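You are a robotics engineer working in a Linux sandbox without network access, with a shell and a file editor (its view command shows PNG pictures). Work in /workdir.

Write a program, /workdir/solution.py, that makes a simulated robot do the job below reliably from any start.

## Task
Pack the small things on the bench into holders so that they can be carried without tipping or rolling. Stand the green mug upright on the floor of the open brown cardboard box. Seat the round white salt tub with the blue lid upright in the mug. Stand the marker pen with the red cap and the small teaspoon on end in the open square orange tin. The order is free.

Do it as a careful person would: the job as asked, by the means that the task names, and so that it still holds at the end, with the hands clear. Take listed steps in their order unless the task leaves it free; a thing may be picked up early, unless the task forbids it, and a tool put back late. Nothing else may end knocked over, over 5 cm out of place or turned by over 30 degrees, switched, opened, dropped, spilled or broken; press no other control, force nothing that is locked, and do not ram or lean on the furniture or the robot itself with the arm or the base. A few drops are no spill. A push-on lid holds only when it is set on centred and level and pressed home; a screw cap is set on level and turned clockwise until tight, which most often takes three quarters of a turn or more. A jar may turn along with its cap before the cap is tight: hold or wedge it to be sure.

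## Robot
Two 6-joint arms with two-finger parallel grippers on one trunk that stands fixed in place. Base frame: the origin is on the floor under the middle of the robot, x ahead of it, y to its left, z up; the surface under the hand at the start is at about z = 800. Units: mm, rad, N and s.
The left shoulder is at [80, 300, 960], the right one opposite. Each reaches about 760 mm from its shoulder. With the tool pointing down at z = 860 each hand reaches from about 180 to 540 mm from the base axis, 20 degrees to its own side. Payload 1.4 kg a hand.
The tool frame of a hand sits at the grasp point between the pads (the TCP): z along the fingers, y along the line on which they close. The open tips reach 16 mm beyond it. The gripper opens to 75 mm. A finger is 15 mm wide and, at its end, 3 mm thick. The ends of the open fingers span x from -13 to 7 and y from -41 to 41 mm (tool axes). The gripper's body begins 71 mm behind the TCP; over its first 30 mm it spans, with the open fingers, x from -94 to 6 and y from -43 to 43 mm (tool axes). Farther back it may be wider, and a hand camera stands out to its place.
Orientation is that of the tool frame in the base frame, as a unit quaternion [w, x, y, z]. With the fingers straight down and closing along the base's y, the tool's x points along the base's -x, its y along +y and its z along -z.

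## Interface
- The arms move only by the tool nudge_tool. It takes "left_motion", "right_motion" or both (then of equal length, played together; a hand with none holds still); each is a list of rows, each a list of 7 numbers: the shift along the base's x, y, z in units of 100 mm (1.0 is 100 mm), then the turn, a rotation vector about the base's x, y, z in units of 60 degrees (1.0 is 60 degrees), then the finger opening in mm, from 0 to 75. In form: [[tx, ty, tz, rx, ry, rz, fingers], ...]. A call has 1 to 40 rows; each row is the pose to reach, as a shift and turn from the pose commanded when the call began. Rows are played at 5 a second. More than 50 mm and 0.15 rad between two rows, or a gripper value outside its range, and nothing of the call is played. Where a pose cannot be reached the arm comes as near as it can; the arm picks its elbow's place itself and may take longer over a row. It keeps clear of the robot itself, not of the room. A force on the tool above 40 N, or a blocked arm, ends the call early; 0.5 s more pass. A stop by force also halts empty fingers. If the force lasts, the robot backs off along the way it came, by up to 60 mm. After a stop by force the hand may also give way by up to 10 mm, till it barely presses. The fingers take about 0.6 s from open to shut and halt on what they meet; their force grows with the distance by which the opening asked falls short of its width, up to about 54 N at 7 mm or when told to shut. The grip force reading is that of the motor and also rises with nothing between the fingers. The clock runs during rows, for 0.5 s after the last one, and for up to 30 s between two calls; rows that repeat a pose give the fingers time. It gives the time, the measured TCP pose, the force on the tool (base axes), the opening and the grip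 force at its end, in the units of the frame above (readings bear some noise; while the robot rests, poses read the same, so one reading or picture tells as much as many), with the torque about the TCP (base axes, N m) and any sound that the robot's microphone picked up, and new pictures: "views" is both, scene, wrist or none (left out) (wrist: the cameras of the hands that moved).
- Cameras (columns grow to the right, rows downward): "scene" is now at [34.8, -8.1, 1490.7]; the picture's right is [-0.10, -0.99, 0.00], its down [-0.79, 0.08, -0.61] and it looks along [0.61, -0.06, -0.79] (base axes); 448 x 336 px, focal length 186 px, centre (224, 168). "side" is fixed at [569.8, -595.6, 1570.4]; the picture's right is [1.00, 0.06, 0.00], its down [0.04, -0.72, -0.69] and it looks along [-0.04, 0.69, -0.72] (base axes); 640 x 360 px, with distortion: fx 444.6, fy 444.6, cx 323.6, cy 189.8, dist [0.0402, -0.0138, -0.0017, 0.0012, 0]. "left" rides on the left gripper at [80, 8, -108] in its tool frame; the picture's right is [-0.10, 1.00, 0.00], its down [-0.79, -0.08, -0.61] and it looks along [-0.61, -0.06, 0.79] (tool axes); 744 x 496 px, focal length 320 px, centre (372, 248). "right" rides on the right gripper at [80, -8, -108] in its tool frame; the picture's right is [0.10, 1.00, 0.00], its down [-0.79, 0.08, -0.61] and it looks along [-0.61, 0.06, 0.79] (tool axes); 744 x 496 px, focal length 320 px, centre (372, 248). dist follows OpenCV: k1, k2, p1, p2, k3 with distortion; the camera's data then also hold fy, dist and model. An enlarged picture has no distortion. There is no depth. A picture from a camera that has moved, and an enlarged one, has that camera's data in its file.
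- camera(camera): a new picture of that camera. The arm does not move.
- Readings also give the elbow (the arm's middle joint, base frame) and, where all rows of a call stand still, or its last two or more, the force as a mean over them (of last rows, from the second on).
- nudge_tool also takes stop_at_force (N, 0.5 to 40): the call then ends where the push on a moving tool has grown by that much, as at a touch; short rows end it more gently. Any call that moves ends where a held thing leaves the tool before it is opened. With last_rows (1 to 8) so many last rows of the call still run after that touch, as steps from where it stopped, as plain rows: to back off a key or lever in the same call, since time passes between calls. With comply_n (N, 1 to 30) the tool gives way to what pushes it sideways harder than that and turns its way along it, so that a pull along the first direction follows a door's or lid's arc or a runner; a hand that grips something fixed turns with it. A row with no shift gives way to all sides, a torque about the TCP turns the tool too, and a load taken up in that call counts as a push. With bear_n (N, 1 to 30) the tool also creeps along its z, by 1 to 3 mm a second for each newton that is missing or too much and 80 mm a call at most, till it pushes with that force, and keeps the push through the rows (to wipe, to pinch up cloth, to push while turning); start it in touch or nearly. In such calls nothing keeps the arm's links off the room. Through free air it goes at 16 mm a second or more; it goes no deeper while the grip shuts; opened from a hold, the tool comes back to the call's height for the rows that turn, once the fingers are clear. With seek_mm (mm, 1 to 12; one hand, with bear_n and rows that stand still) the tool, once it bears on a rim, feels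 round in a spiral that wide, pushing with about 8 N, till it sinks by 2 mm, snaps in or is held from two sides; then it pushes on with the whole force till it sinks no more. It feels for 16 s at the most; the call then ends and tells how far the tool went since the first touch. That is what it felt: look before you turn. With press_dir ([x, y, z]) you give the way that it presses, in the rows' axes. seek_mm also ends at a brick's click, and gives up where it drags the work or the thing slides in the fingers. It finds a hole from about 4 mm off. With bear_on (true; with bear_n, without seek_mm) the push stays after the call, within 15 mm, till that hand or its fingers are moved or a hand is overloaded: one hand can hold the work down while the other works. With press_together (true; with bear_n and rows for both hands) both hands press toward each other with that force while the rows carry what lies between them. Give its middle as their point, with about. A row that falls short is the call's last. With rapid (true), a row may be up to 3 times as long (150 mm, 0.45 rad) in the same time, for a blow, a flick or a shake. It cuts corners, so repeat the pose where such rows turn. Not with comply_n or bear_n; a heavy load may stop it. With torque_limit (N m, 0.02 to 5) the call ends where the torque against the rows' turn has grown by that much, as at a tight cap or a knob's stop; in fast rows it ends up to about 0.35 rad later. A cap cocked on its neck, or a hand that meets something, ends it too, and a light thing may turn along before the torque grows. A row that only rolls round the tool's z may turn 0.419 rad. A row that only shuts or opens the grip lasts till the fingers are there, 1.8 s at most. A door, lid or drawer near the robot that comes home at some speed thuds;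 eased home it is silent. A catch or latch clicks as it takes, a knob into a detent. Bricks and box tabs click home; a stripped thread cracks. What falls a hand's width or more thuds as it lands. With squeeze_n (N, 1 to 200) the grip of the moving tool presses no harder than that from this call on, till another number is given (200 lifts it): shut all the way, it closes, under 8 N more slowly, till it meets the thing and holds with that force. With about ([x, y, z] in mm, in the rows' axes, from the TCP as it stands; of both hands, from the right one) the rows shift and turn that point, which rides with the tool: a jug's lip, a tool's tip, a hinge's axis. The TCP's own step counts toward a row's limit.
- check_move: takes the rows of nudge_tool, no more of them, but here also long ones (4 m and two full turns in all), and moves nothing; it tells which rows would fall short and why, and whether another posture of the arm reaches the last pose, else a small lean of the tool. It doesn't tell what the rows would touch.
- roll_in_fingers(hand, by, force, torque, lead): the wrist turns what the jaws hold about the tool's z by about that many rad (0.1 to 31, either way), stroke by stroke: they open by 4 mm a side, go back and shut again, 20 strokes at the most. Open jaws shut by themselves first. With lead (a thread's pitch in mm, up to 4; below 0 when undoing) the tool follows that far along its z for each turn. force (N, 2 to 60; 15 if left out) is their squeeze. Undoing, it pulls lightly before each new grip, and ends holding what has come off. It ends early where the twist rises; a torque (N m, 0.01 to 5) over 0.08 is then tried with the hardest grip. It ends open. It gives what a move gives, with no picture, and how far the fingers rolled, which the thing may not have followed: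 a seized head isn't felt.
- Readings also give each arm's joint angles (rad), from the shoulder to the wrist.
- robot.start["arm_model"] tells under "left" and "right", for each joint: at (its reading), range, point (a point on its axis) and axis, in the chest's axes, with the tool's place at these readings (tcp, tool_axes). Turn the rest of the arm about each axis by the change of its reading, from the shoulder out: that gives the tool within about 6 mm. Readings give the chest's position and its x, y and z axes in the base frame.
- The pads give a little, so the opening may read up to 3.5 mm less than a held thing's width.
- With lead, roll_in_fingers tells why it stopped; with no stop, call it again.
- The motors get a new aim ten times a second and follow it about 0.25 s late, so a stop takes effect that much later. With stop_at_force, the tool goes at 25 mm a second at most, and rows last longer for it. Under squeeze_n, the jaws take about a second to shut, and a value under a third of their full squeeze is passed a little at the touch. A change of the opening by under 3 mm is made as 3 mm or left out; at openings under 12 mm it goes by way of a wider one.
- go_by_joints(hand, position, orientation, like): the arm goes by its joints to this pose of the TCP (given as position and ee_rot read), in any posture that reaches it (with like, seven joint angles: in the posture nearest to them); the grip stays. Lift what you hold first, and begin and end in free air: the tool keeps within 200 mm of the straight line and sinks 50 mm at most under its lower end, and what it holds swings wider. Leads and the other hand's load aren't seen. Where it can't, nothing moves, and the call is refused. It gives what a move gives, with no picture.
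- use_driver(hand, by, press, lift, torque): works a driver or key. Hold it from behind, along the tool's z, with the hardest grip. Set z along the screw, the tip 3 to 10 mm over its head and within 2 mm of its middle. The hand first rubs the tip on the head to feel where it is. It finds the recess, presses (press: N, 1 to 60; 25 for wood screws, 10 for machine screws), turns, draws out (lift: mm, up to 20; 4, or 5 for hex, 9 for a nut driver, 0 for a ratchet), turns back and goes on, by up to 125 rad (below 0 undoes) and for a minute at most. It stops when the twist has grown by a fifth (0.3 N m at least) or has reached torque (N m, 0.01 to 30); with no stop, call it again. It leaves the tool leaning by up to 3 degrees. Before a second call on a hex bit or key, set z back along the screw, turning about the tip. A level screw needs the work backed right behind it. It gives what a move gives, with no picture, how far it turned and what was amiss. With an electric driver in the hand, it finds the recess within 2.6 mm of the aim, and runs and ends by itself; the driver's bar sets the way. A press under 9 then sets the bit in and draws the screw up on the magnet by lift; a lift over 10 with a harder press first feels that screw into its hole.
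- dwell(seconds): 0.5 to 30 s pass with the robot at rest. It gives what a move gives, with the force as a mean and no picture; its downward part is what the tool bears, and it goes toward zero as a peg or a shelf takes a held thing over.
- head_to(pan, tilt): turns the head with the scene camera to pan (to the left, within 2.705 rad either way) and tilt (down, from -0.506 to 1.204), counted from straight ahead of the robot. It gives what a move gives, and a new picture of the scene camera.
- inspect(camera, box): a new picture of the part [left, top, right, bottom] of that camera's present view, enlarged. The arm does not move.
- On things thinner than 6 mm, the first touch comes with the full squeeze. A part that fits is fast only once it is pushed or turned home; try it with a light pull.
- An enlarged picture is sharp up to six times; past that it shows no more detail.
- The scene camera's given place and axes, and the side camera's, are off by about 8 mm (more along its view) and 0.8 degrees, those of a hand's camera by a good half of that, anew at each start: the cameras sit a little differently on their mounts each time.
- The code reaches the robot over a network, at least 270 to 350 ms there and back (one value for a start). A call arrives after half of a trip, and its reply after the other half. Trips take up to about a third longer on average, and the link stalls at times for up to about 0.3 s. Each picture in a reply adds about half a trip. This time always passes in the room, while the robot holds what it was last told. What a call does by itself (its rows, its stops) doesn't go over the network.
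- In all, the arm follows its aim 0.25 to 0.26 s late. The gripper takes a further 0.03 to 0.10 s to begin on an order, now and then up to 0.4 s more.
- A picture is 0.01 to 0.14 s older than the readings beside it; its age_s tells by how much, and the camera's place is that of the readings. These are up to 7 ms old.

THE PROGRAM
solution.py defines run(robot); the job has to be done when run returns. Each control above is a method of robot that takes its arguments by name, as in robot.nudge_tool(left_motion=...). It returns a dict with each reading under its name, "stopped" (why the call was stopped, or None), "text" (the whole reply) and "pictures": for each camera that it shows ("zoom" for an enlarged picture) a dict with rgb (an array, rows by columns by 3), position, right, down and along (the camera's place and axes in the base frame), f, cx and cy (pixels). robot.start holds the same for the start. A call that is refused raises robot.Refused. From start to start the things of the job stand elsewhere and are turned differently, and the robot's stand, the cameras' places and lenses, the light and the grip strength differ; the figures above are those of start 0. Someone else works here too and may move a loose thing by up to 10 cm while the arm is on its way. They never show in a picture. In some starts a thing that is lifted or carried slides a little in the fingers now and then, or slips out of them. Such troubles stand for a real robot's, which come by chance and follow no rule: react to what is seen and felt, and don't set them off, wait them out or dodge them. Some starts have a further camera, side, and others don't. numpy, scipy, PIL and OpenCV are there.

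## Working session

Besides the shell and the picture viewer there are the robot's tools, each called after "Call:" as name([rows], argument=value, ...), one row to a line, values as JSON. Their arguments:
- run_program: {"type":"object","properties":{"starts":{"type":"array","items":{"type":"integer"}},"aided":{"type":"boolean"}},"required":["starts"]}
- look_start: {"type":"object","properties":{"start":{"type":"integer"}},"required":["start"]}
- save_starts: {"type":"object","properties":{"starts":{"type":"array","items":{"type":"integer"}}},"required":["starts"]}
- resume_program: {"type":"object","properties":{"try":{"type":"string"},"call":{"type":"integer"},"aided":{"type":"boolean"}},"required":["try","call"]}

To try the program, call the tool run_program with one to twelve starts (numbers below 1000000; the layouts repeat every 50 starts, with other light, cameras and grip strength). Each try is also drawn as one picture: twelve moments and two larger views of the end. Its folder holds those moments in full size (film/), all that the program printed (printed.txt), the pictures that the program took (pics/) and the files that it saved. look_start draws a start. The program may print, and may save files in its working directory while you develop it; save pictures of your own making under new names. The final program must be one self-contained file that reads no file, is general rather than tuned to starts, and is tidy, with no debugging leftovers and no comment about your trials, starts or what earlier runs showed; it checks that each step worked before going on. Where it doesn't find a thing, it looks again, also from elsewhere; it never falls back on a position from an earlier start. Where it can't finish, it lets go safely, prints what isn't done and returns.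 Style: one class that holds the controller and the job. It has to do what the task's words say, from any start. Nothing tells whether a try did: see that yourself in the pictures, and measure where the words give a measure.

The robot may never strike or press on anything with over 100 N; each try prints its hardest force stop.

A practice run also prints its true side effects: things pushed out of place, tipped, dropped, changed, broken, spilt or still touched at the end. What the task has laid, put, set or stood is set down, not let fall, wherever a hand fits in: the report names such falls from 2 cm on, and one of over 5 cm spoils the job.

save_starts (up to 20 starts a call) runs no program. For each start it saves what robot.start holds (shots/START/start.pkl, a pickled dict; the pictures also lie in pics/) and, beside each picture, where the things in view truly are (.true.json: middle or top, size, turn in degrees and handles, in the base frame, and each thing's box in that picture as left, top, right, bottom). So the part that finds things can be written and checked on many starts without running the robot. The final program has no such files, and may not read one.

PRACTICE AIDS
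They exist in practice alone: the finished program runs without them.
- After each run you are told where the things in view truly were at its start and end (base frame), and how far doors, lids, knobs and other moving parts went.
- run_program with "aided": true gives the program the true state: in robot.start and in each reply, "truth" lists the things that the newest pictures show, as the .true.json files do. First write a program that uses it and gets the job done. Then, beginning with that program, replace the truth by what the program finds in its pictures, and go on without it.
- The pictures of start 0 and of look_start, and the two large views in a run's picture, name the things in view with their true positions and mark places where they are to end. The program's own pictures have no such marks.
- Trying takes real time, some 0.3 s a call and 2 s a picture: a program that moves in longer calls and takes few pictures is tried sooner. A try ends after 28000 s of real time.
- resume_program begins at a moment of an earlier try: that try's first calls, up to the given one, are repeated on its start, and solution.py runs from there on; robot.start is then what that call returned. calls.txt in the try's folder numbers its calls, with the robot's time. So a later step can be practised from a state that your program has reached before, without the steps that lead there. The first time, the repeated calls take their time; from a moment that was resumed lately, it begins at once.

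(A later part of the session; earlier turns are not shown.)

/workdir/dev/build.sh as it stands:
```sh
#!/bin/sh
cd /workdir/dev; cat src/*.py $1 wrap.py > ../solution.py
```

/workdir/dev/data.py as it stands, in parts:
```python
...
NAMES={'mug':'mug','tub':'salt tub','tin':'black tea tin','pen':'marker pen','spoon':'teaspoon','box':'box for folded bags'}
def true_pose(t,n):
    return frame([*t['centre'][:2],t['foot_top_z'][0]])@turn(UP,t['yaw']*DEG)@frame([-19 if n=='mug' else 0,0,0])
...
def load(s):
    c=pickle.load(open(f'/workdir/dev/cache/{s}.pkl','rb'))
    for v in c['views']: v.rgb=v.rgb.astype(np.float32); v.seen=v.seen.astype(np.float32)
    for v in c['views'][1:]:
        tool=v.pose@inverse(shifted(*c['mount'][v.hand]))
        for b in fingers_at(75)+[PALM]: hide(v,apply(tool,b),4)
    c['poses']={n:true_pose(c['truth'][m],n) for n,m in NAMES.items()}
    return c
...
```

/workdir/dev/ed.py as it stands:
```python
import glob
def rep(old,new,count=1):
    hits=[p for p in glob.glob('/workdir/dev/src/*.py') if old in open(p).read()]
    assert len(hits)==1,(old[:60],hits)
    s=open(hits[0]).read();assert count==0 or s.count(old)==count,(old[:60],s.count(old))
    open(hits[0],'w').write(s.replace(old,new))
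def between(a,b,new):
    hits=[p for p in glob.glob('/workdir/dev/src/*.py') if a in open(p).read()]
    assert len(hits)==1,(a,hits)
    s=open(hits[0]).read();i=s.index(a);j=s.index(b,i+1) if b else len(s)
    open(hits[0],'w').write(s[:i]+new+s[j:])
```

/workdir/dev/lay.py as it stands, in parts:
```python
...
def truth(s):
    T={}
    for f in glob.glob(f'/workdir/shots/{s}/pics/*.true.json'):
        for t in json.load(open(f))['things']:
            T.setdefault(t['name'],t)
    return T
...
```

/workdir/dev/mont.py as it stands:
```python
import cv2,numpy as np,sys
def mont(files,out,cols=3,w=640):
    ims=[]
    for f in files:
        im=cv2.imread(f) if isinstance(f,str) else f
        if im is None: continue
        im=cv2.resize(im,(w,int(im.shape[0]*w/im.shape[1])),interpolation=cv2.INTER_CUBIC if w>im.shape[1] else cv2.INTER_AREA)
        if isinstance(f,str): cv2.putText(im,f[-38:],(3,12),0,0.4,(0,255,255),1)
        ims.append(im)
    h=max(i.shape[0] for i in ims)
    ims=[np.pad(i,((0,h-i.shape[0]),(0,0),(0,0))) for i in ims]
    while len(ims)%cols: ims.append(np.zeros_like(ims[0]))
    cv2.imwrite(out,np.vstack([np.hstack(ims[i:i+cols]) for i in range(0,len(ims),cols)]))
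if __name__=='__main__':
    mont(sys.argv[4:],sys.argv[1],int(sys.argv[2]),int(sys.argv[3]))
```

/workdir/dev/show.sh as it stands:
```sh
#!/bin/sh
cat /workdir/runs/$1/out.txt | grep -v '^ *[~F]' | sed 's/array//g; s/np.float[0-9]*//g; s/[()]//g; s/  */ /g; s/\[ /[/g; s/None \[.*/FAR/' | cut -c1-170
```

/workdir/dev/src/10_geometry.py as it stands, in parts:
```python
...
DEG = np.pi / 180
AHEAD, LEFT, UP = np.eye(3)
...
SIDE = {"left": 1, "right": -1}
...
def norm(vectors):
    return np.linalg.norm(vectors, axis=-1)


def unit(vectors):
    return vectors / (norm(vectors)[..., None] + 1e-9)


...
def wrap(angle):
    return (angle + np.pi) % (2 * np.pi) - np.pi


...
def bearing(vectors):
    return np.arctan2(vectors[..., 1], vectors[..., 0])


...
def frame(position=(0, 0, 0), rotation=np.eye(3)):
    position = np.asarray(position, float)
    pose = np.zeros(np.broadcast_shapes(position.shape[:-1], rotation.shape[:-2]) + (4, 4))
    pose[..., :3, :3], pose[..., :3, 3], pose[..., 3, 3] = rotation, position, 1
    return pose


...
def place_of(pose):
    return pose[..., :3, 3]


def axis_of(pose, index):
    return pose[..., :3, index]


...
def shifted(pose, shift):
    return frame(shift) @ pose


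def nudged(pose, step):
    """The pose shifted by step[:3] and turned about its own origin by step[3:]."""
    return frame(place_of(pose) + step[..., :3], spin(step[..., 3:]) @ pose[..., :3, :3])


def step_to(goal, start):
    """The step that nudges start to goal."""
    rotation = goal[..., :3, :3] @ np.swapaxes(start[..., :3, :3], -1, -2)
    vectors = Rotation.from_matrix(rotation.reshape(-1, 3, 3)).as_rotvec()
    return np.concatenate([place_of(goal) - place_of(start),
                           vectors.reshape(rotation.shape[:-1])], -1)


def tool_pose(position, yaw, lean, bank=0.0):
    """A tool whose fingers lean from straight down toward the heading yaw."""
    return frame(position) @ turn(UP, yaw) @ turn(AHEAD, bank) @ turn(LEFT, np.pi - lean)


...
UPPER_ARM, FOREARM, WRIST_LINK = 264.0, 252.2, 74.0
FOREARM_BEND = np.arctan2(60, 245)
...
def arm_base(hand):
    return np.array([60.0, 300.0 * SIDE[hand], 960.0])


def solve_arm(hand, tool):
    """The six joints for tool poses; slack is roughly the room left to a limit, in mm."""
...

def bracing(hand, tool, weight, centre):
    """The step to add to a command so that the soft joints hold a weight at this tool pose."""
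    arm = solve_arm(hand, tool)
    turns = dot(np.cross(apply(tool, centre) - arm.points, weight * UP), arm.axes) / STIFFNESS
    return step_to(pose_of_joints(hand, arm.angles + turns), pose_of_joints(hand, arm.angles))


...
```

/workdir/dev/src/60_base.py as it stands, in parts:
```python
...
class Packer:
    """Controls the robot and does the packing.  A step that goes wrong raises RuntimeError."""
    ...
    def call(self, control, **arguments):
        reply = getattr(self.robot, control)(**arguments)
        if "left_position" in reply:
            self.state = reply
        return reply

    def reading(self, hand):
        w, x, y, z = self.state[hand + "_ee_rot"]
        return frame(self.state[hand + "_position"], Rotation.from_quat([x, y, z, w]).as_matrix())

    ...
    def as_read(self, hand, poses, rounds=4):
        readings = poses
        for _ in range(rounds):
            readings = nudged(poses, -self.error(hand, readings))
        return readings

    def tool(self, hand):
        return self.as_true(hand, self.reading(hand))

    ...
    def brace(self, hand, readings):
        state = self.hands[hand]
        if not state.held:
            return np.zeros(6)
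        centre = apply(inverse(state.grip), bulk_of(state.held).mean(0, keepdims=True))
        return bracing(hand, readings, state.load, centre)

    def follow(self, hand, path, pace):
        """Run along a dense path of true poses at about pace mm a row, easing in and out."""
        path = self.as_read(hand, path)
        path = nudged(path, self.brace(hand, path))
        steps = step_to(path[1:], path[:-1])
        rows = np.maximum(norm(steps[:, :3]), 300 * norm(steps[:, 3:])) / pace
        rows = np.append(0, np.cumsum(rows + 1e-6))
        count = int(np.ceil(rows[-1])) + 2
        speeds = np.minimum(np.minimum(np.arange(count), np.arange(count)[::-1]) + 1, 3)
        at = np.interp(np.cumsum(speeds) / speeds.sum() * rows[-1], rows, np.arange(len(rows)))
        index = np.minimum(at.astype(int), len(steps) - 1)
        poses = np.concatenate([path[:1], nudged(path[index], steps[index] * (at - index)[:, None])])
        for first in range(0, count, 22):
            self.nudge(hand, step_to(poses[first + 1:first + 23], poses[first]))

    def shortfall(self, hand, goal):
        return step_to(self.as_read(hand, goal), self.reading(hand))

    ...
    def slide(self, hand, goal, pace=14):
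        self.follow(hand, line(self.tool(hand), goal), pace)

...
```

```bash
cd /workdir/dev && cat > lg.py <<'E'
import pickle,sys,numpy as np
np.set_printoptions(precision=2,suppress=True,linewidth=200)
L=pickle.load(open(f'/workdir/runs/{sys.argv[1]}/log.pkl','rb'))
h=sys.argv[2]
for i in range(int(sys.argv[3]),min(int(sys.argv[4])+1,len(L))):
    n,k,o=L[i]
    if n!='nudge_tool' or isinstance(o,str): 
        if n not in('inspect','camera'): print(i,n,o if isinstance(o,str) else '')
        continue
    if h+'_motion' not in k: continue
    r=np.array(k[h+'_motion'])
    t=[l for l in o['text'].split('\n') if 'out of reach' in l or 'stopped' in l or 'posture' in l]
    print(i,len(r),(r[-1,:6]*[100,100,100,60,60,60]).round(0).astype(int),np.round(o[h+'_position']).astype(int),np.array(o[h+'_joint angles'])[[0,1,3,4,5,6]],np.round(o[h+'_contact_force']).astype(int),(t[0][:int(sys.argv[5])] if t and len(sys.argv)>5 else 'F' if t else ''))
E
python3 lg.py 012_start0 left 69 113 200
```

```text
70 5 [ 14 -15 -36   0   1  -1] [674 -66 941] [ 0.47  1.1   0.79  0.01  1.25 -0.16] [-9  5  0] 
71 1 [-2 -1  1  0  0  0] [672 -66 939] [ 0.47  1.1   0.79  0.04  1.25 -0.16] [-14   8  -1] 
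72 1 [ 0 -1  2  0  0  0] [672 -68 942] [ 0.48  1.1   0.78  0.04  1.25 -0.16] [-8  4  0] 
74 5 [ 16 -14 -26   0   0  -1] [688 -83 918] [ 0.48  1.3   0.49  0.11  1.24 -0.17] [-8  5  1] 
75 1 [ 0  1 -2  0  1  0] [688 -83 916] [ 0.48  1.33  0.44  0.15  1.24 -0.17] [-6  4  1] 
77 4 [8 0 0 0 0 3] [693 -82 916] [ 0.48  1.39  0.31  0.2   1.28 -0.15] [-3  2  1] 
78 1 [ 2 -1 -1  0  0  0] [693 -82 917] [ 0.48  1.39  0.31  0.2   1.28 -0.15] [-3  2  1] left hand out of reach, approached as far as the arm can: row 1 (row 1: the arm is stretched; short by 5.0 mm and 0.0 rad)
79 1 [ 2 -1 -1  0  0  0] [694 -82 916] [ 0.49  1.41  0.28  0.22  1.29 -0.14] [1 0 1] 
80 1 [ 1 -1  0  0  0  0] [694 -82 916] [ 0.49  1.41  0.28  0.22  1.29 -0.14] [0 1 1] 
81 1 [ 1 -1  0  0  0  0] [695 -82 916] [ 0.49  1.39  0.33  0.18  1.29 -0.14] [ 4 -2 -1] 
82 5 [0 0 0 0 0 0] [696 -81 916] [ 0.49  1.39  0.33  0.17  1.3  -0.14] [1 0 1] 
83 3 [11 -4 61 -3 -9  0] [696 -84 924] [ 0.49  1.39  0.3   0.18  1.3  -0.14] [ 1  0 -3] 
84 5 [-1  4 29  0  0  0] [695 -83 928] [ 0.49  1.39  0.29  0.21  1.3  -0.14] [-1  0 -4] left hand out of reach, approached as far as the arm can: row 3 (row 3: the arm is stretched; short by 10.0 mm and 0.0 rad)
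85 1 [ 1  1 10  0  0  0] [694 -83 932] [ 0.49  1.38  0.28  0.22  1.29 -0.14] [ 1  0 -4] 
86 1 [ 2  1 10  0  0  0] [693 -83 928] [ 0.49  1.4   0.25  0.24  1.29 -0.14] [ 2 -2 -7] left hand out of reach, approached as far as the arm can: row 1 (row 1: the arm is stretched; short by 9.0 mm and 0.0 rad)
87 1 [ 1  1 10  0  0  0] [693 -83 933] [ 0.49  1.39  0.26  0.24  1.29 -0.14] [ 1  0 -5] left hand out of reach, approached as far as the arm can: row 1 (row 1: the arm is stretched; short by 6.0 mm and 0.0 rad)
88 1 [ 2  1 10  0  0  0] [692 -82 933] [ 0.49  1.4   0.23  0.27  1.29 -0.14] [ 0 -1 -8] left hand out of reach, approached as far as the arm can: row 1 (row 1: the arm is stretched; short by 6.0 mm and 0.0 rad)
89 1 [ 2  0 10  0  0  0] [693 -82 953] [ 0.49  1.37  0.24  0.26  1.29 -0.14] [ 1 -1 -5] left hand out of reach, approached as far as the arm can: row 1 (row 1: the arm is stretched; short by 7.0 mm and 0.0 rad)
91 19 [ 15 292  70  -2   7  37] [ 728  176 1037] [ 0.18  1.22  0.04  0.77  1.53 -0.03] [ 1  0 -5] 
92 1 [-6  8 -3  0 -1  1] [ 728  176 1037] [ 0.18  1.22  0.04  0.77  1.53 -0.03] [ 0  0 -5] 
93 1 [-6  8 -3  0 -1  1] [ 728  176 1037] [ 0.18  1.22  0.04  0.77  1.53 -0.03] [ 0  0 -5] 
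94 1 [-6  8 -3  0 -1  1] [ 722  176 1020] [ 0.18  1.23  0.05  0.81  1.53 -0.03] [ 2  1 -2] stopped in row 1 (left hand): the arm was blocked; the commanded pose is now the measured one
95 3 [-1  0  6  0  0  0] [ 722  176 1002] [ 0.18  1.22  0.12  0.79  1.53 -0.03] [-2  1 -6] 
96 1 [ 0  0 10  0 -1  0] [ 722  176 1012] [ 0.18  1.16  0.2   0.75  1.53 -0.02] [ 0  1 -7] 
97 1 [ 0  0 10  0 -1  0] [ 722  176 1021] [ 0.18  1.16  0.18  0.76  1.53 -0.03] [ 2 -1 -3] 
99 7 [-14  29  15  -1  -9   4] [ 718  192 1076] [ 0.16  1.15  0.04  0.81  1.55 -0.02] [ 3 -2  1] 
100 1 [ -2   2 -10   0   0   0] [ 718  192 1076] [ 0.16  1.15  0.04  0.81  1.55 -0.02] [4 0 1] 
101 1 [ -2   2 -10   0   0   0] [ 718  192 1076] [ 0.16  1.15  0.04  0.81  1.55 -0.02] [4 0 0] 
102 1 [ -2   2 -10   0   0   0] [ 718  192 1076] [ 0.16  1.15  0.04  0.81  1.55 -0.02] [ 3 -1  1] 
103 1 [ -2   2 -10   0   0   0] [ 718  192 1076] [ 0.16  1.15  0.04  0.81  1.55 -0.02] [ 4 -1  1] 
104 1 [ -2   2 -10   0   0   0] [ 718  192 1076] [ 0.16  1.15  0.04  0.81  1.55 -0.02] [ 2 -1  1] 
108 1 [ -1   2 -10   0  -1   0] [ 712  192 1059] [ 0.16  1.16  0.04  0.85  1.55 -0.02] [-1  0 -1] stopped in row 1 (left hand): the arm was blocked; the commanded pose is now the measured one
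109 3 [0 0 0 0 0 0] [ 712  192 1059] [ 0.16  1.16  0.04  0.85  1.55 -0.02] [ 0  1 -1] 
111 4 [ -2  13 -27   1  -4   1] [ 717  192 1043] [ 0.16  1.17  0.08  0.82  1.55 -0.02] [3 0 0] left hand out of reach, approached as far as the arm can: row 2 (row 2: joint 3 at its end (1 is at the shoulder); short by 12.0 mm and 0.035 rad)
112 1 [-4  5 -8  0 -2  0] [ 717  192 1043] [ 0.16  1.17  0.08  0.82  1.55 -0.02] [ 2  0 -1] left hand out of reach, approached as far as the arm can: row 1 (row 1: joint 3 at its end (1 is at the shoulder); short by 10.0 mm and 0.035 rad)
113 1 [-4  5 -8  0 -2  0] [ 720  192 1038] [ 0.16  1.17  0.1   0.81  1.55 -0.02] [ 3 -2  0] left hand out of reach, approached as far as the arm can: row 1 (row 1: joint 3 at its end (1 is at the shoulder); short by 9.0 mm and 0.035 rad)
```

```bash
cd /workdir/dev && cat plantest.py; cat lay.py | head -30; ./show.sh 012_start31 | grep -v locate | head -40
```

```text
import sys,time;sys.path.insert(0,'/workdir/dev')
from data import *
from lay import truth
def ang(p):
    c=axis_of(p,1);return '%.0f/%.0f/%.0f'%(wrap(bearing(c)-np.pi/2)/DEG,np.arctan2(-p[2,0],-p[2,2])/DEG,np.arcsin(c[2])/DEG)
for s in map(int,sys.argv[1:]):
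    st=pickle.load(open(f'/workdir/shots/{s}/start.pkl','rb'));job=Packer(Bunch(start=st));T=truth(s)
    if any(m not in T for m in NAMES.values()): print(s,'incomplete');continue
    job.poses={n:true_pose(T[m],n) for n,m in NAMES.items()}
    v=job.overview=job.cameras['scene'];v.wood=wood_shade([v])
    t=time.time();o=f'{s:2d}'
    for n in JOBS:
        o+=f' | {n}'
        for k in range(3):
            try: m=job.plan(n)
            except RuntimeError as e: o+=' FAIL';break
            g,c=m.spots or job.seats(n)
            c=c+job.handling_costs(m.hand,n,g,m.grasp[None])[:,0]
            o+=f" {m.hand[0].upper()}{m.cost:.0f}"+('>' if m.spots else f" {ang(job.poses[n]@m.grasp)[:-2]} {ang(g[c.argmin()]@m.grasp)}".replace('/-0','').replace('/0',''))
            job.poses[n]=g[c.argmin()]
            if not m.spots: break
    print(o,f'{time.time()-t:.0f}s',flush=True)
import json,glob,pickle,sys,os
names=['mug','box for folded bags','salt tub','marker pen','black tea tin','teaspoon']
def truth(s):
    T={}
    for f in glob.glob(f'/workdir/shots/{s}/pics/*.true.json'):
        for t in json.load(open(f))['things']:
            T.setdefault(t['name'],t)
    return T
if __name__=='__main__':
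  for s in sorted(map(int,os.listdir('/workdir/shots'))):
    T=truth(s)
    d=pickle.load(open(f'/workdir/shots/{s}/start.pkl','rb'))
    print(s,list(d['pictures']),d['left_position'],d['right_position'],d['chest position'],d['head pan, tilt'],[round(p['f']) for p in d['pictures'].values()])
    for n,t in T.items():
        if 'centre' in t and 'size' in t: print('    ',n,t['centre'],t['size'],t['yaw'],t['foot_top_z'])
heights [-0.8 -1.9 5.4]
left mount [-2.1 3.7 0.3] unmatched []
park anchor True
right mount [8. -0.6 2. ] unmatched []
park anchor True
TOW right [-12.2 -21.2 90.3] 31/69/0 [-57. -63.1 -0. ] call 56
 take look [4. -6.5 -0.2 0. 0. -0. ] 0.72 0.9 0.71
 take look [6.1 -3.7 0.5 0. 0. -0.5] 0.99 0.94 0.81
 take look [10.9 4.2 0.9 0. 0. -4.3] 0.98 0.94 0.89
!! 69 FAR
!! 70 FAR
!! 71 FAR
!! 72 FAR
!! 74 FAR
 grip 0.0 45.6 [-0.5, -1.1, 0.9] [0.8 3.3 -2.2]
Trouble: the fingers missed the mug.
TOW right [-12.2 -21.2 90.3] 28/69/0 [-37.2 -76.4 -0. ] call 87
 take look [5.2 -6.5 -0.1 0. 0. -0. ] 0.76 0.8 0.77
 take look [10.2 -7.4 0.4 0. 0. 15.2] 0.81 0.85 0.74
!! 91 FAR
!! 92 FAR
!! 93 FAR
!! 94 FAR
!! 95 FAR
!! 96 FAR
 take look [9.8 -3.2 1.1 0. 0. 7.4] 0.95 0.94 0.79
!! 98 FAR
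!! 99 FAR
!! 100 FAR
!! 101 FAR
!! 102 FAR
!! 103 FAR
 grip 0.0 45.6 [-1.1, 0.3, -3.5] [36.7 -5. 18.7]
Trouble: the fingers missed the mug.
TOW right [-12.4 -26.7 90.3] 31/69/0 [-37. -76.5 -0. ] call 116
 take look [3.7 -5.6 0.1 0. 0. 0.4] 0.75 0.83 0.77
 take look [12.3 -10.6 1.5 0. 0. 17.2] 0.74 0.77 0.75
!! 125 FAR
!! 126 FAR
!! 127 FAR
```

```bash
cd /workdir/dev && cat > far.py <<'E'
import sys;sys.path.insert(0,'/workdir/dev')
from data import *
from lay import truth
R=[]
for s in range(40):
    T=truth(s)
    o=[]
    for n in ('mug','tub','pen','spoon','tin','box'):
        if NAMES[n] not in T: o.append((0,0,0,0,0));continue
        p=true_pose(T[NAMES[n]],n);d=[place_of(p)-arm_base(h) for h in SIDE];d=min(d,key=lambda v:norm(v[:2]))
        o.append((round(norm(d[:2])),round(p[0,3]),round(p[1,3]),round(wrap(bearing(axis_of(p,0))-bearing(-d))/DEG)))
    R.append((s,o))
for k,n in enumerate(('mug','tub','pen','spoon','tin','box')):
    print(n,[(s,o[k]) for s,o in sorted(R,key=lambda r:-r[1][k][0])[:12 if k==0 else 4]])
E
python3 far.py; ls ../runs/012_start31/*.jpg | head -8; python3 mont.py /tmp/m.jpg 2 700 $(ls ../runs/012_start31/*take*.jpg | head -3) $(ls ../runs/012_start3/*tow*.jpg | head -1); python3 lg.py 012_start31 right 56 76 100; ./show.sh 012_start3 | grep -v locate | head -14
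```

```text
mug [(3, (779, 780, 3, 48)), (7, (774, 774, -2, 38)), (31, (768, 787, -53, 133)), (20, (724, 752, -88, -107)), (5, (721, 734, 44, -151)), (23, (717, 716, -11, 29)), (2, (713, 707, 2, 166)), (17, (708, 704, -7, -84)), (35, (706, 748, -140, -89)), (0, (698, 709, -44, -123)), (24, (690, 722, -105, 99)), (37, (689, 727, -129, 61))]
tub [(25, (501, 524, 111, 164)), (20, (460, 517, 250, 106)), (21, (425, 485, 311, -129)), (13, (422, 443, 123, 124))]
pen [(39, (571, 551, 9, -50)), (31, (539, 553, 82, -27)), (2, (536, 546, 74, -112)), (21, (503, 473, 13, -141))]
spoon [(0, (570, 620, -196, 1)), (11, (482, 539, -250, -116)), (4, (454, 510, -238, 77)), (20, (454, 514, -281, 20))]
tin [(20, (606, 661, -219, 168)), (18, (587, 625, -139, 39)), (21, (585, 634, -186, 82)), (7, (535, 542, -67, 152))]
box [(2, (696, 748, 195, 97)), (31, (686, 740, 209, -161)), (25, (684, 741, 240, -164)), (20, (678, 738, 298, -26))]
../runs/012_start31/v0058_take_right.jpg
../runs/012_start31/v0062_take_right.jpg
../runs/012_start31/v0069_take_right.jpg
../runs/012_start31/v0089_take_right.jpg
../runs/012_start31/v0091_take_right.jpg
../runs/012_start31/v0098_take_right.jpg
../runs/012_start31/v0118_take_right.jpg
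../runs/012_start31/v0125_take_right.jpg
56 20 [435 287 -92  12 -15 -11] [729 -82 979] [ 0.25  0.96  0.95 -0.08  1.29 -0.06] [-10  -2   0] 
58 6 [ 17   2 -39   0   1   0] [744 -83 935] [ 0.25  1.1   0.85 -0.08  1.29 -0.06] [-9 -2  0] 
59 1 [1 2 4 0 0 0] [748 -83 939] [ 0.24  1.11  0.81 -0.07  1.29 -0.06] [-16  -5   1] 
60 1 [-2  2  1  0  0  0] [748 -80 940] [ 0.25  1.11  0.81 -0.07  1.29 -0.05] [-1 -1  1] 
62 5 [ 19   7 -25   0   0   0] [770 -84 919] [ 0.24  1.31  0.52  0.02  1.31 -0.06] [-8 -4  1] 
63 1 [-3  9 -4  0  1  1] [768 -73 918] [ 0.26  1.31  0.52  0.02  1.32 -0.05] [4 0 1] 
64 1 [ 0 -1 -3  0  0  0] [769 -74 917] [ 0.26  1.33  0.48  0.04  1.31 -0.05] [4 0 1] 
65 1 [-2  0 -3  0  1  0] [768 -73 915] [ 0.26  1.33  0.49  0.04  1.3  -0.05] [10  3  0] 
66 1 [-1 -1 -1  0  0  0] [766 -72 910] [ 0.26  1.33  0.51  0.02  1.3  -0.05] [11  3  0] 
67 1 [ 1 -2  4  0  0  0] [765 -72 906] [ 0.25  1.33  0.51  0.03  1.29 -0.05] [-2 -1  0] 
69 4 [11  5  9  1 -1 -5] [769 -70 910] [ 0.27  1.42  0.3   0.16  1.37 -0.02] [-4 -2  2] right hand out of reach, approached as far as the arm can: row 4 (row 4: the arm is stretched; short
70 1 [ 6  1  5  0 -1 -1] [770 -70 911] [ 0.27  1.42  0.3   0.15  1.37 -0.01] [-2 -1  1] right hand out of reach, approached as far as the arm can: row 1 (row 1: the arm is stretched; short
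71 1 [ 5  2  4  0 -1 -1] [770 -68 911] [ 0.27  1.42  0.29  0.15  1.38 -0.01] [-6 -2  3] right hand out of reach, approached as far as the arm can: row 1 (row 1: the arm is stretched; short
72 1 [ 5  1  4  0 -1  0] [767 -57 913] [ 0.29  1.44  0.27  0.16  1.38 -0.01] [-2  0  0] right hand out of reach, approached as far as the arm can: row 1 (row 1: the arm is stretched; short
73 1 [ 6 -7  2  0 -1 -1] [770 -61 914] [ 0.28  1.44  0.27  0.15  1.38 -0.01] [-3  0  2] 
74 1 [ 6 -6  1  0  0 -1] [770 -61 915] [ 0.28  1.44  0.27  0.15  1.38 -0.01] [-2  0  2] right hand out of reach, approached as far as the arm can: row 1 (row 1: the arm is stretched; short
75 5 [0 0 0 0 0 0] [776 -71 918] [ 0.27  1.44  0.27  0.13  1.38 -0.02] [ 0 -1  1] 
76 dwell 
heights [-4.7 -10.6]
left mount [0.3 3.8 2.6] unmatched []
park anchor True
right mount [-0.8 -2.6 2.1] unmatched [[626. , -148.5, 1020.7]]
park anchor True
TOW left [69.3 -0.3 72.3] -17/69/0 [-78.9 31.5 0. ] call 58
 take look [-1.8 -0.6 1.5 0. 0. 0.1] 0.99 0.99 0.72
 take look [0.2 3.2 0.1 0. 0. -0.1] 1.0 0.99 0.84
 take look [5.7 -1.5 1.2 0. 0. 0.5] 1.0 0.98 0.9
 grip 12.6 53.1 [-4.7, 2.4, -0.1] [0.6 3. -2.8]
 lower [3.9 -4.3 -2.6 -1.3 -1.5 -0.4] 5.0 1.9 [-3.2, 2.0, 0.6]
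 lower [1. -1.3 -1.8 -0.1 -0.4 -0.4] 5.0 0.9 [-1.5, 1.1, 1.4]
 lower [-1.3 0.7 -0.9 0.3 0.6 -0.2] 5.0 1.0 [-2.4, 1.6, 0.8]
 unloaded [645.4 8.2 878.8]
```

View /tmp/m.jpg

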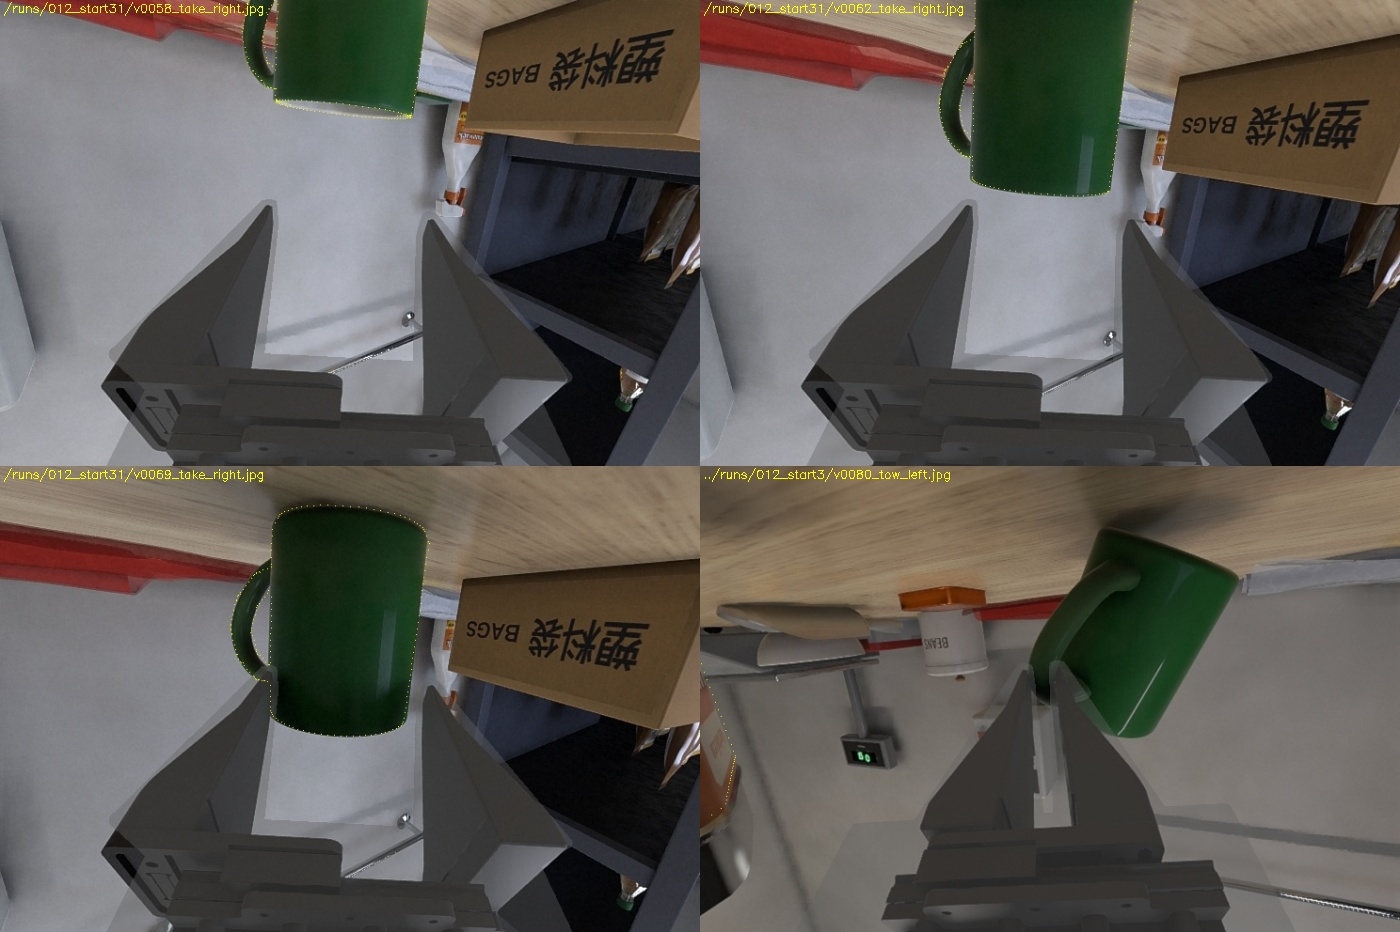

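```bash
cd /workdir/dev && cat > lag.py <<'E'
import sys;sys.path.insert(0,'/workdir/dev')
from data import *
np.set_printoptions(precision=0,suppress=True,linewidth=200)
def rd(o,h):
    w,x,y,z=o[h+'_ee_rot'];return frame(o[h+'_position'],Rotation.from_quat([x,y,z,w]).as_matrix())
def series(run,h):
    L=pickle.load(open(f'/workdir/runs/{run}/log.pkl','rb'))
    cmd=rd(L[0][2],h);out=[]
    for i,(n,k,o) in enumerate(L):
        if n!='nudge_tool' or isinstance(o,str) or h+'_motion' not in k: continue
        r=np.array(k[h+'_motion']);cmd=nudged(cmd,r[-1,:6]*np.repeat([100,np.pi/3],3))
        bad=bool(o['stopped']) or 'out of reach' in o['text']
        if o['stopped']: cmd=rd(o,h)
        out.append((i,len(r),solve_arm(h,cmd).angles,solve_arm(h,rd(o,h)).angles,bad,o))
    return out
if __name__=='__main__':
    S=series(sys.argv[1],sys.argv[2])
    for p,(i,n,c,q,bad,o) in zip(S,S[1:]):
        if int(sys.argv[3])<=i<=int(sys.argv[4]): print(i,n,'dcmd',((c-p[2])*1e3).round().astype(int),'dq',((q-p[3])*1e3).round().astype(int),'lag',((c-q)*1e3).round().astype(int),'*' if bad else '')
E
python3 lag.py 012_start31 right 40 68 | sed 's/  */ /g'; echo; python3 lag.py 012_start4 left 50 130 | sed 's/  */ /g' | head -50
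```

```text
41 6 dcmd [ 176 69 -178 482 66 -56] dq [ 169 64 -164 454 66 -55] lag [ 2 19 -24 19 4 -7] 
43 13 dcmd [ 375 -118 105 447 194 -836] dq [ 374 -75 59 468 193 -838] lag [ 3 -24 22 -2 5 -4] 
45 11 dcmd [-906 -778 749 -65 109 -9] dq [-898 -792 759 -57 109 -18] lag [ -6 -11 12 -10 5 4] 
47 7 dcmd [-685 0 -10 156 670 -595] dq [-698 -7 -3 166 669 -607] lag [ 8 -4 5 -20 7 16] 
56 20 dcmd [ 1019 1232 -907 -1506 -691 1374] dq [ 1028 1218 -916 -1513 -680 1388] lag [ -1 11 14 -12 -4 3] 
58 6 dcmd [ -4 145 -139 15 2 3] dq [ -7 133 -105 2 -2 -1] lag [ 1 23 -21 1 0 6] 
59 1 dcmd [ 2 8 -24 9 3 3] dq [ -1 16 -37 9 2 6] lag [ 5 15 -8 1 1 4] 
60 1 dcmd [ 3 -6 7 1 1 -2] dq [ 3 1 -5 5 0 0] lag [ 4 8 4 -4 2 2] 
62 5 dcmd [ 4 206 -308 102 -9 2] dq [ -8 190 -287 88 -18 -3] lag [ 17 23 -17 10 11 7] 
63 1 dcmd [ 10 16 -22 13 7 4] dq [16 5 -6 1 -7 3] lag [ 11 34 -33 22 25 8] 
64 1 dcmd [ -3 10 -13 11 13 1] dq [ -3 18 -32 14 9 -2] lag [ 10 27 -14 19 29 10] 
65 1 dcmd [-1 -6 17 -3 5 3] dq [ 1 -3 11 -6 3 5] lag [ 9 23 -9 22 31 8] 
66 1 dcmd [-1 -4 8 2 3 -2] dq [ 0 3 9 -2 8 -1] lag [ 8 16 -10 27 25 7] 
67 1 dcmd [-2 -8 4 3 -5 -1] dq [-1 0 4 8 4 -1] lag [ 7 7 -10 22 16 8] 
```

```bash
cd /workdir/dev && cat src/20_views.py; cat > /tmp/c.py <<'E'
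import sys;sys.path.insert(0,'/workdir/dev')
from lag import *
np.set_printoptions(precision=2)
for run,h in (('012_start0','left'),('012_start31','right'),('012_start3','left'),('012_start2','left')):
    R=[]
    for i,n,c,q,bad,o in series(run,h):
        f=o[h+'_joint angles'][3];a=solve_arm(h,rd(o,h));span=norm(a.points[3]-a.points[1])
        sp=np.sqrt(UPPER_ARM**2+FOREARM**2+2*UPPER_ARM*FOREARM*np.cos(f-FOREARM_BEND))
        if f<0.8: R.append(span-sp)
    print(run,len(R),np.mean(R).round(2),np.std(R).round(2))
E
python3 /tmp/c.py
```

```text
# ---------------------------------------------------------------------------------- pictures

MAP_CORNER = np.array([170.0, -640.0, BENCH])
MAP_SHAPE = (820, 1240)


def camera_pose(picture):
    axes = np.array([picture["right"], picture["down"], picture["along"]], float).T
    return frame(picture["position"], Rotation.from_matrix(axes).as_matrix())


def make_view(camera, picture):
    rgb = np.asarray(picture["rgb"], np.float32)
    return Bunch(camera=camera, rgb=rgb, pose=camera_pose(picture), f=picture["f"],
                 centre=np.array([picture["cx"], picture["cy"]]) - 0.5,
                 seen=np.ones(rgb.shape[:2], np.float32), wood=None, colours={}, doubt=1.2)


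def project(view, points, pose=None):
    pose = view.pose if pose is None else pose
    local = (points - place_of(pose)) @ pose[:3, :3]
    return local[..., :2] / np.maximum(local[..., 2:], 1.0) * view.f + view.centre


def sight_lines(view, pixels):
    """Directions of pixels in the camera's own frame."""
    slopes = (np.asarray(pixels, float) - view.centre) / view.f
    return np.concatenate([slopes, np.ones_like(slopes[..., :1])], -1)


def meet_level(pose, lines, level=BENCH):
    rays = lines @ pose[:3, :3].T
    return place_of(pose) + rays * (level - pose[2, 3]) / np.minimum(rays[..., 2:], -1e-3)


def sample(image, pixels):
    """Image values at an (n, m, 2) array of pixels; zero outside."""
    return cv2.remap(image, np.clip(pixels, -9, 9999).astype(np.float32), None, cv2.INTER_LINEAR)


def blur(image, sigma):
    return cv2.GaussianBlur(image, (0, 0), sigma)


def blur_within(image, mask, sigma):
    return blur(image * mask, sigma) / (blur(mask, sigma) + 1e-4)


def shades(rgb):
    """Log red over green, log green over blue, and log brightness."""
    logs = np.log(rgb + 6)
    return np.stack([logs[..., 0] - logs[..., 1], logs[..., 1] - logs[..., 2],
                     np.log(rgb.mean(-1) + 6)], -1)


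def wood_shade(views):
    """The shades of the bare bench as one camera renders it."""
    core = grid(np.arange(360, 800, 8), np.arange(-400, 400, 8), [BENCH])[None]
    found = np.concatenate([shades(sample(blur(v.rgb, 1.5) * v.seen[..., None],
                                          project(v, core)))[0] for v in views])
    found = found[(found[:, 0] > 0.02) & (found[:, 1] > 0.02)]
    return np.median(found[found[:, 2] > np.percentile(found[:, 2], 30)], axis=0)


def map_points(rows=slice(None), columns=slice(None)):
    x, y = np.meshgrid(np.arange(MAP_SHAPE[0])[rows], np.arange(MAP_SHAPE[1])[columns],
                       indexing="ij")
    return MAP_CORNER + np.stack([x, y, 0 * x], -1)


def grain(view, points, usable=True):
    """The wood grain at bench points, evened to unit contrast, and where it shows."""
    pixels = project(view, points)
    rgb = sample(blur(view.rgb, 0.5), pixels)
    tone = shades(blur(rgb, 1.5)) - view.wood
    bare = (usable & (sample(view.seen, pixels) > 0.99) & (abs(tone[..., 0]) < 0.07)
            & (abs(tone[..., 1] + 0.02) < 0.15) & (tone[..., 2] > -0.8))
    bare = cv2.erode(bare.astype(np.float32), np.ones((5, 5)))
    grey = np.log(rgb.mean(-1) + 6)
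    fine = (blur_within(grey, bare, 0.8) - blur_within(grey, bare, 2.5)) * bare
    return fine / (np.sqrt(blur_within(fine * fine, bare, 6)) + 0.002), bare


def match_grain(view, bench_map, reach, spacing):
    """Pixels of a hand picture and the bench points whose grain they show."""
    half, eye = 18, place_of(view.pose)
    radius = min(2.6 * (eye[2] - BENCH), 420) * min(view.f / 320, 1.8)
    low = np.maximum(eye[:2] - MAP_CORNER[:2] - radius, 0).astype(int)
    points = map_points(*(slice(at, at + max(int(2 * radius), 50)) for at in low))
    pattern, bare = grain(view, points, norm(points[..., :2] - eye[:2]) < radius)
    cover = cv2.blur(bare, (2 * half + 1,) * 2)[half:-half:spacing, half:-half:spacing]
    padded = np.pad(bench_map, reach)
    seen, found = [], []
    for i, j in np.argwhere(cover > 0.6) * spacing:
        size, (a, b) = 2 * half + 1, low + (i, j)
        score = cv2.matchTemplate(padded[a:a + size + 2 * reach, b:b + size + 2 * reach],
                                  pattern[i:i + size, j:j + size], cv2.TM_CCORR) / size ** 2
        u, v = np.unravel_index(score.argmax(), score.shape)
        if min(u, v) > 0 and max(u, v) < 2 * reach and score[u, v] > 0.13:
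            before, after = score[[u - 1, u], [v, v - 1]], score[[u + 1, u], [v, v + 1]]
            peak = (u, v) + (before - after) / (2 * (before + after - 2 * score[u, v]) - 1e-9)
            seen.append(points[i + half, j + half])
            found.append(seen[-1] + np.append(peak - reach, 0))
    return project(view, np.reshape(seen, (-1, 3))), np.reshape(found, (-1, 3))


def register(view, bench_map, reach):
    """Match a hand picture to the map from its rough pose: (pixels, bench points) or None."""
    view = Bunch(**vars(view))
    lens = np.array([[view.f, 0, view.centre[0]], [0, view.f, view.centre[1]], [0, 0, 1]])
    spacing = int(np.clip((view.pose[2, 3] - BENCH) / 12, 9, 22))
    for reach, tolerance in ((reach, 2.5), (7, 1.5), (4, 1.0)):
        pixels, points = match_grain(view, bench_map, reach, spacing)
        if len(pixels) < 25:
            return None
        agree = cv2.findHomography(pixels, points[:, :2], cv2.RANSAC, tolerance)[1][:, 0] > 0
        if agree.sum() < 15:
            return None
        pixels, points, start = pixels[agree], points[agree], inverse(view.pose)
        vector, shift = cv2.solvePnPRefineLM(points, pixels, lens, None,
                                             cv2.Rodrigues(start[:3, :3])[0], start[:3, 3:].copy())
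        view.pose = inverse(frame(shift[:, 0], spin(vector[:, 0])))
    return (pixels, points) if agree.mean() > 0.7 and len(pixels) >= 30 else None


def slopes_of(function, steps):
    """A function's value at zero and its derivatives there."""
    value = function(0 * steps)
    return value, np.stack([(function(step) - value) / step.sum() for step in np.diag(steps)], -1)


def find_fingertip(grey, guess):
    """The middle of a finger's last few rows of pixels; the finger is dark and points up."""
    left, top = np.round(guess).astype(int) - 40
    window = cv2.resize(blur(grey[top:top + 80, left:left + 80], 0.6), None, fx=4, fy=4)
    level = (np.percentile(window, 3) + np.median(window)) / 2
    _, labels, stats, _ = cv2.connectedComponentsWithStats((window < level).astype(np.uint8))
    finger = 1 + np.argmax(stats[1:, cv2.CC_STAT_AREA])
    rows, columns = np.nonzero(labels[:stats[finger, cv2.CC_STAT_TOP] + 24] == finger)
    return np.array([left + (columns.mean() - 1.5) / 4, top + (rows.mean() - 1.5) / 4])


012_start0 85 0.05 0.17
012_start31 115 0.01 0.14
012_start3 27 0.04 0.15
012_start2 14 -0.01 0.23
```

```bash
cd /workdir/dev && python3 - <<'E'
from ed import *
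rep('''def bracing(hand, tool, weight, centre):''','''def within_reach(hand, tools, slack=3.0):
    """Tool poses, drawn in just so far that the elbow keeps a bend."""
    points = solve_arm(hand, tools).points
    span = points[..., 3, :] - points[..., 1, :]
    excess = np.maximum(norm(span) + slack - UPPER_ARM - FOREARM, 0)
    return shifted(tools, -unit(span) * excess[..., None])


def bracing(hand, tool, weight, centre):''')
rep('''    def follow(self, hand, path, pace):
        """Run along a dense path of true poses at about pace mm a row, easing in and out."""
        path = self.as_read(hand, path)
''','''    def unlock_elbow(self, hand):
        """Bend the elbow back if it has gone past straight, from where nudges cannot fold it."""
        angles = self.state[hand + "_joint angles"]
        if angles[3] < FOREARM_BEND:
            goal = within_reach(hand, shifted(self.reading(hand), 10 * UP), 12)
            goal = nudged(goal, self.brace(hand, goal))
            orientation = np.roll(Rotation.from_matrix(goal[:3, :3]).as_quat(), 1)
            self.call("go_by_joints", hand=hand, position=place_of(goal).tolist(),
                      orientation=orientation.tolist(), like=[*angles[:3], 0.8, *angles[4:]])

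    def follow(self, hand, path, pace):
        """Run along a dense path of true poses at about pace mm a row, easing in and out."""
        path = within_reach(hand, self.as_read(hand, path))
''')
rep('''        return step_to(self.as_read(hand, goal), self.reading(hand))''','''        return step_to(within_reach(hand, self.as_read(hand, goal)), self.reading(hand))''')
E
cat > /tmp/t.py <<'E'
def run(robot):
    j=Packer.__new__(Packer);j.robot=robot;j.state=robot.start
    j.hands={h:Bunch(opening=0,load=4.4,held='mug',grip=frame([-33,12,89])@tool_pose([0,0,0],0,66*DEG),model=None) for h in SIDE}
    print(j.state['left_position'],j.state['left_joint angles'])
    j.unlock_elbow('left');print(j.state['text'][:300])
    print(j.state['left_position'],j.state['left_joint angles'])
    j.slide('left',shifted(j.tool('left'),[-40,0,0]))
    print(j.state['left_position'],j.state['left_joint angles'])
E
./build.sh /tmp/t.py; sed -n 112,114p ../runs/012_start0/calls.txt | cut -c1-150
```

```text
112 171.8 s nudge_tool
113 172.9 s nudge_tool
114 174.0 s nudge_tool
```

Call:
resume_program(try="012_start0", call=112)

```text
start 0: the program ran to its end; ended at 175 s after 2 calls; force stops 0; side effects: mug is still touched; picture: runs/013_start0/film.png
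truly, at the start (base frame, mm): mug middle [713.0, -25.0, 847.0], turned 79.0 degrees; bag box top [719.0, 260.0, 804.0], turned -63.0 degrees; salt tub middle [417.0, 206.0, 861.0], turned 164.0 degrees; marker pen middle [508.0, 200.0, 809.0], turned 112.0 degrees; black tea tin middle [438.0, -27.0, 856.0], turned 5.0 degrees; teaspoon middle [620.0, -196.0, 807.0], turned -168.0 degrees; box for folded bags middle [719.0, 260.0, 845.0], turned -63.0 degrees; rubber stamp middle [680.0, -490.0, 839.0], turned -90.0 degrees; left packing bench drawer middle [673.0, 188.0, 672.0], slid to 0.0 (shut 0.0, open 620.0); right packing bench drawer middle [673.0, -528.0, 672.0], slid to 0.0 (shut 0.0, open 620.0); flour scoop middle [810.0, -345.0, 821.0], turned 0.0 degrees; ink pad middle [690.0, -620.0, 808.0], turned -90.0 degrees
truly, at the end (base frame, mm): mug middle [688.0, 246.0, 996.0], turned 115.0 degrees; bag box top [719.0, 260.0, 804.0], turned -63.0 degrees; salt tub middle [417.0, 206.0, 861.0], turned 164.0 degrees; marker pen middle [508.0, 200.0, 809.0], turned 112.0 degrees; black tea tin middle [438.0, -27.0, 856.0], turned 5.0 degrees; teaspoon middle [620.0, -196.0, 807.0], turned -168.0 degrees; box for folded bags middle [719.0, 260.0, 845.0], turned -63.0 degrees; left packing bench drawer middle [673.0, 188.0, 672.0], slid to 0.0 (shut 0.0, open 620.0); plastic bag middle [1008.0, 358.0, 813.0], its own corners [[928.0, 161.0, 800.0], [1127.0, 181.0, 818.0], [1045.0, 604.0, 810.0], [910.0, 579.0, 804.0]], 71% lying open
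truly, parts that move: left packing bench drawer slides from 0 (shut) to 620 (open) mm: 0 at the start, 0 to 0 on the way, 0 at the end; right packing bench drawer slides from 0 (shut) to 620 (open) mm: 0 at the start, 0 to 0 on the way, 0 at the end
```

```bash
cd /workdir/dev && cat ../runs/013_start0/out.txt
```

```text
[717.2, 192.0, 1042.9] [0.159, 1.171, 0.0, 0.079, 0.824, 1.552, -0.019]
time_s: 173.3
left_position: [715.0, 190.7, 1074.0]
left_ee_rot: [0.534, 0.078, 0.84, -0.052]
left_contact_force: [1.3, -0.5, -1.5]
left_moment: [-0.1, -0.14, 0.05]
left_width: 9.6
left_grasp_force: 54.0
left_joint angles: [0.159, 1.148, 0.0, 0.037, 0.824, 1.543, -0.009]
left_elbow: [318.1, 258.9, 1
[715.0, 190.7, 1074.0] [0.159, 1.148, 0.0, 0.037, 0.824, 1.543, -0.009]
[707.3, 190.0, 1064.8] [0.162, 1.147, 0.0, 0.037, 0.874, 1.545, -0.009]
cpu 0.010751906000000033
```

```bash
cd /workdir/dev && python3 - <<'E'
from ed import *
rep('''10 * UP), 12)
            goal = nudged(goal, self.brace(hand, goal))
''','''10 * UP), 25)
            goal = nudged(goal, self.brace(hand, goal))
            lift, fold, nod = solve_arm(hand, goal).angles[1:4].tolist()
''')
rep('''like=[*angles[:3], 0.8, *angles[4:]])''','''like=[angles[0], lift, 0, fold, nod, *angles[5:]])''')
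E
./build.sh /tmp/t.py
```

```text
(no output)
```

Call:
resume_program(try="012_start0", call=112)

```text
start 0: the program ran to its end; ended at 175 s after 2 calls; force stops 0; side effects: mug is still touched; picture: runs/014_start0/film.png
truly, at the start (base frame, mm): mug middle [713.0, -25.0, 847.0], turned 79.0 degrees; bag box top [719.0, 260.0, 804.0], turned -63.0 degrees; salt tub middle [417.0, 206.0, 861.0], turned 164.0 degrees; marker pen middle [508.0, 200.0, 809.0], turned 112.0 degrees; black tea tin middle [438.0, -27.0, 856.0], turned 5.0 degrees; teaspoon middle [620.0, -196.0, 807.0], turned -168.0 degrees; box for folded bags middle [719.0, 260.0, 845.0], turned -63.0 degrees; rubber stamp middle [680.0, -490.0, 839.0], turned -90.0 degrees; left packing bench drawer middle [673.0, 188.0, 672.0], slid to 0.0 (shut 0.0, open 620.0); right packing bench drawer middle [673.0, -528.0, 672.0], slid to 0.0 (shut 0.0, open 620.0); flour scoop middle [810.0, -345.0, 821.0], turned 0.0 degrees; ink pad middle [690.0, -620.0, 808.0], turned -90.0 degrees
truly, at the end (base frame, mm): mug middle [692.0, 245.0, 999.0], turned 115.0 degrees; bag box top [719.0, 260.0, 804.0], turned -63.0 degrees; salt tub middle [417.0, 206.0, 861.0], turned 164.0 degrees; marker pen middle [508.0, 200.0, 809.0], turned 112.0 degrees; black tea tin middle [438.0, -27.0, 856.0], turned 5.0 degrees; teaspoon middle [620.0, -196.0, 807.0], turned -168.0 degrees; box for folded bags middle [719.0, 260.0, 845.0], turned -63.0 degrees; left packing bench drawer middle [673.0, 188.0, 672.0], slid to 0.0 (shut 0.0, open 620.0); plastic bag middle [1008.0, 358.0, 813.0], its own corners [[928.0, 161.0, 800.0], [1127.0, 181.0, 818.0], [1045.0, 604.0, 810.0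], [910.0, 579.0, 804.0]], 71% lying open
truly, parts that move: left packing bench drawer slides from 0 (shut) to 620 (open) mm: 0 at the start, 0 to 0 on the way, 0 at the end; right packing bench drawer slides from 0 (shut) to 620 (open) mm: 0 at the start, 0 to 0 on the way, 0 at the end
```

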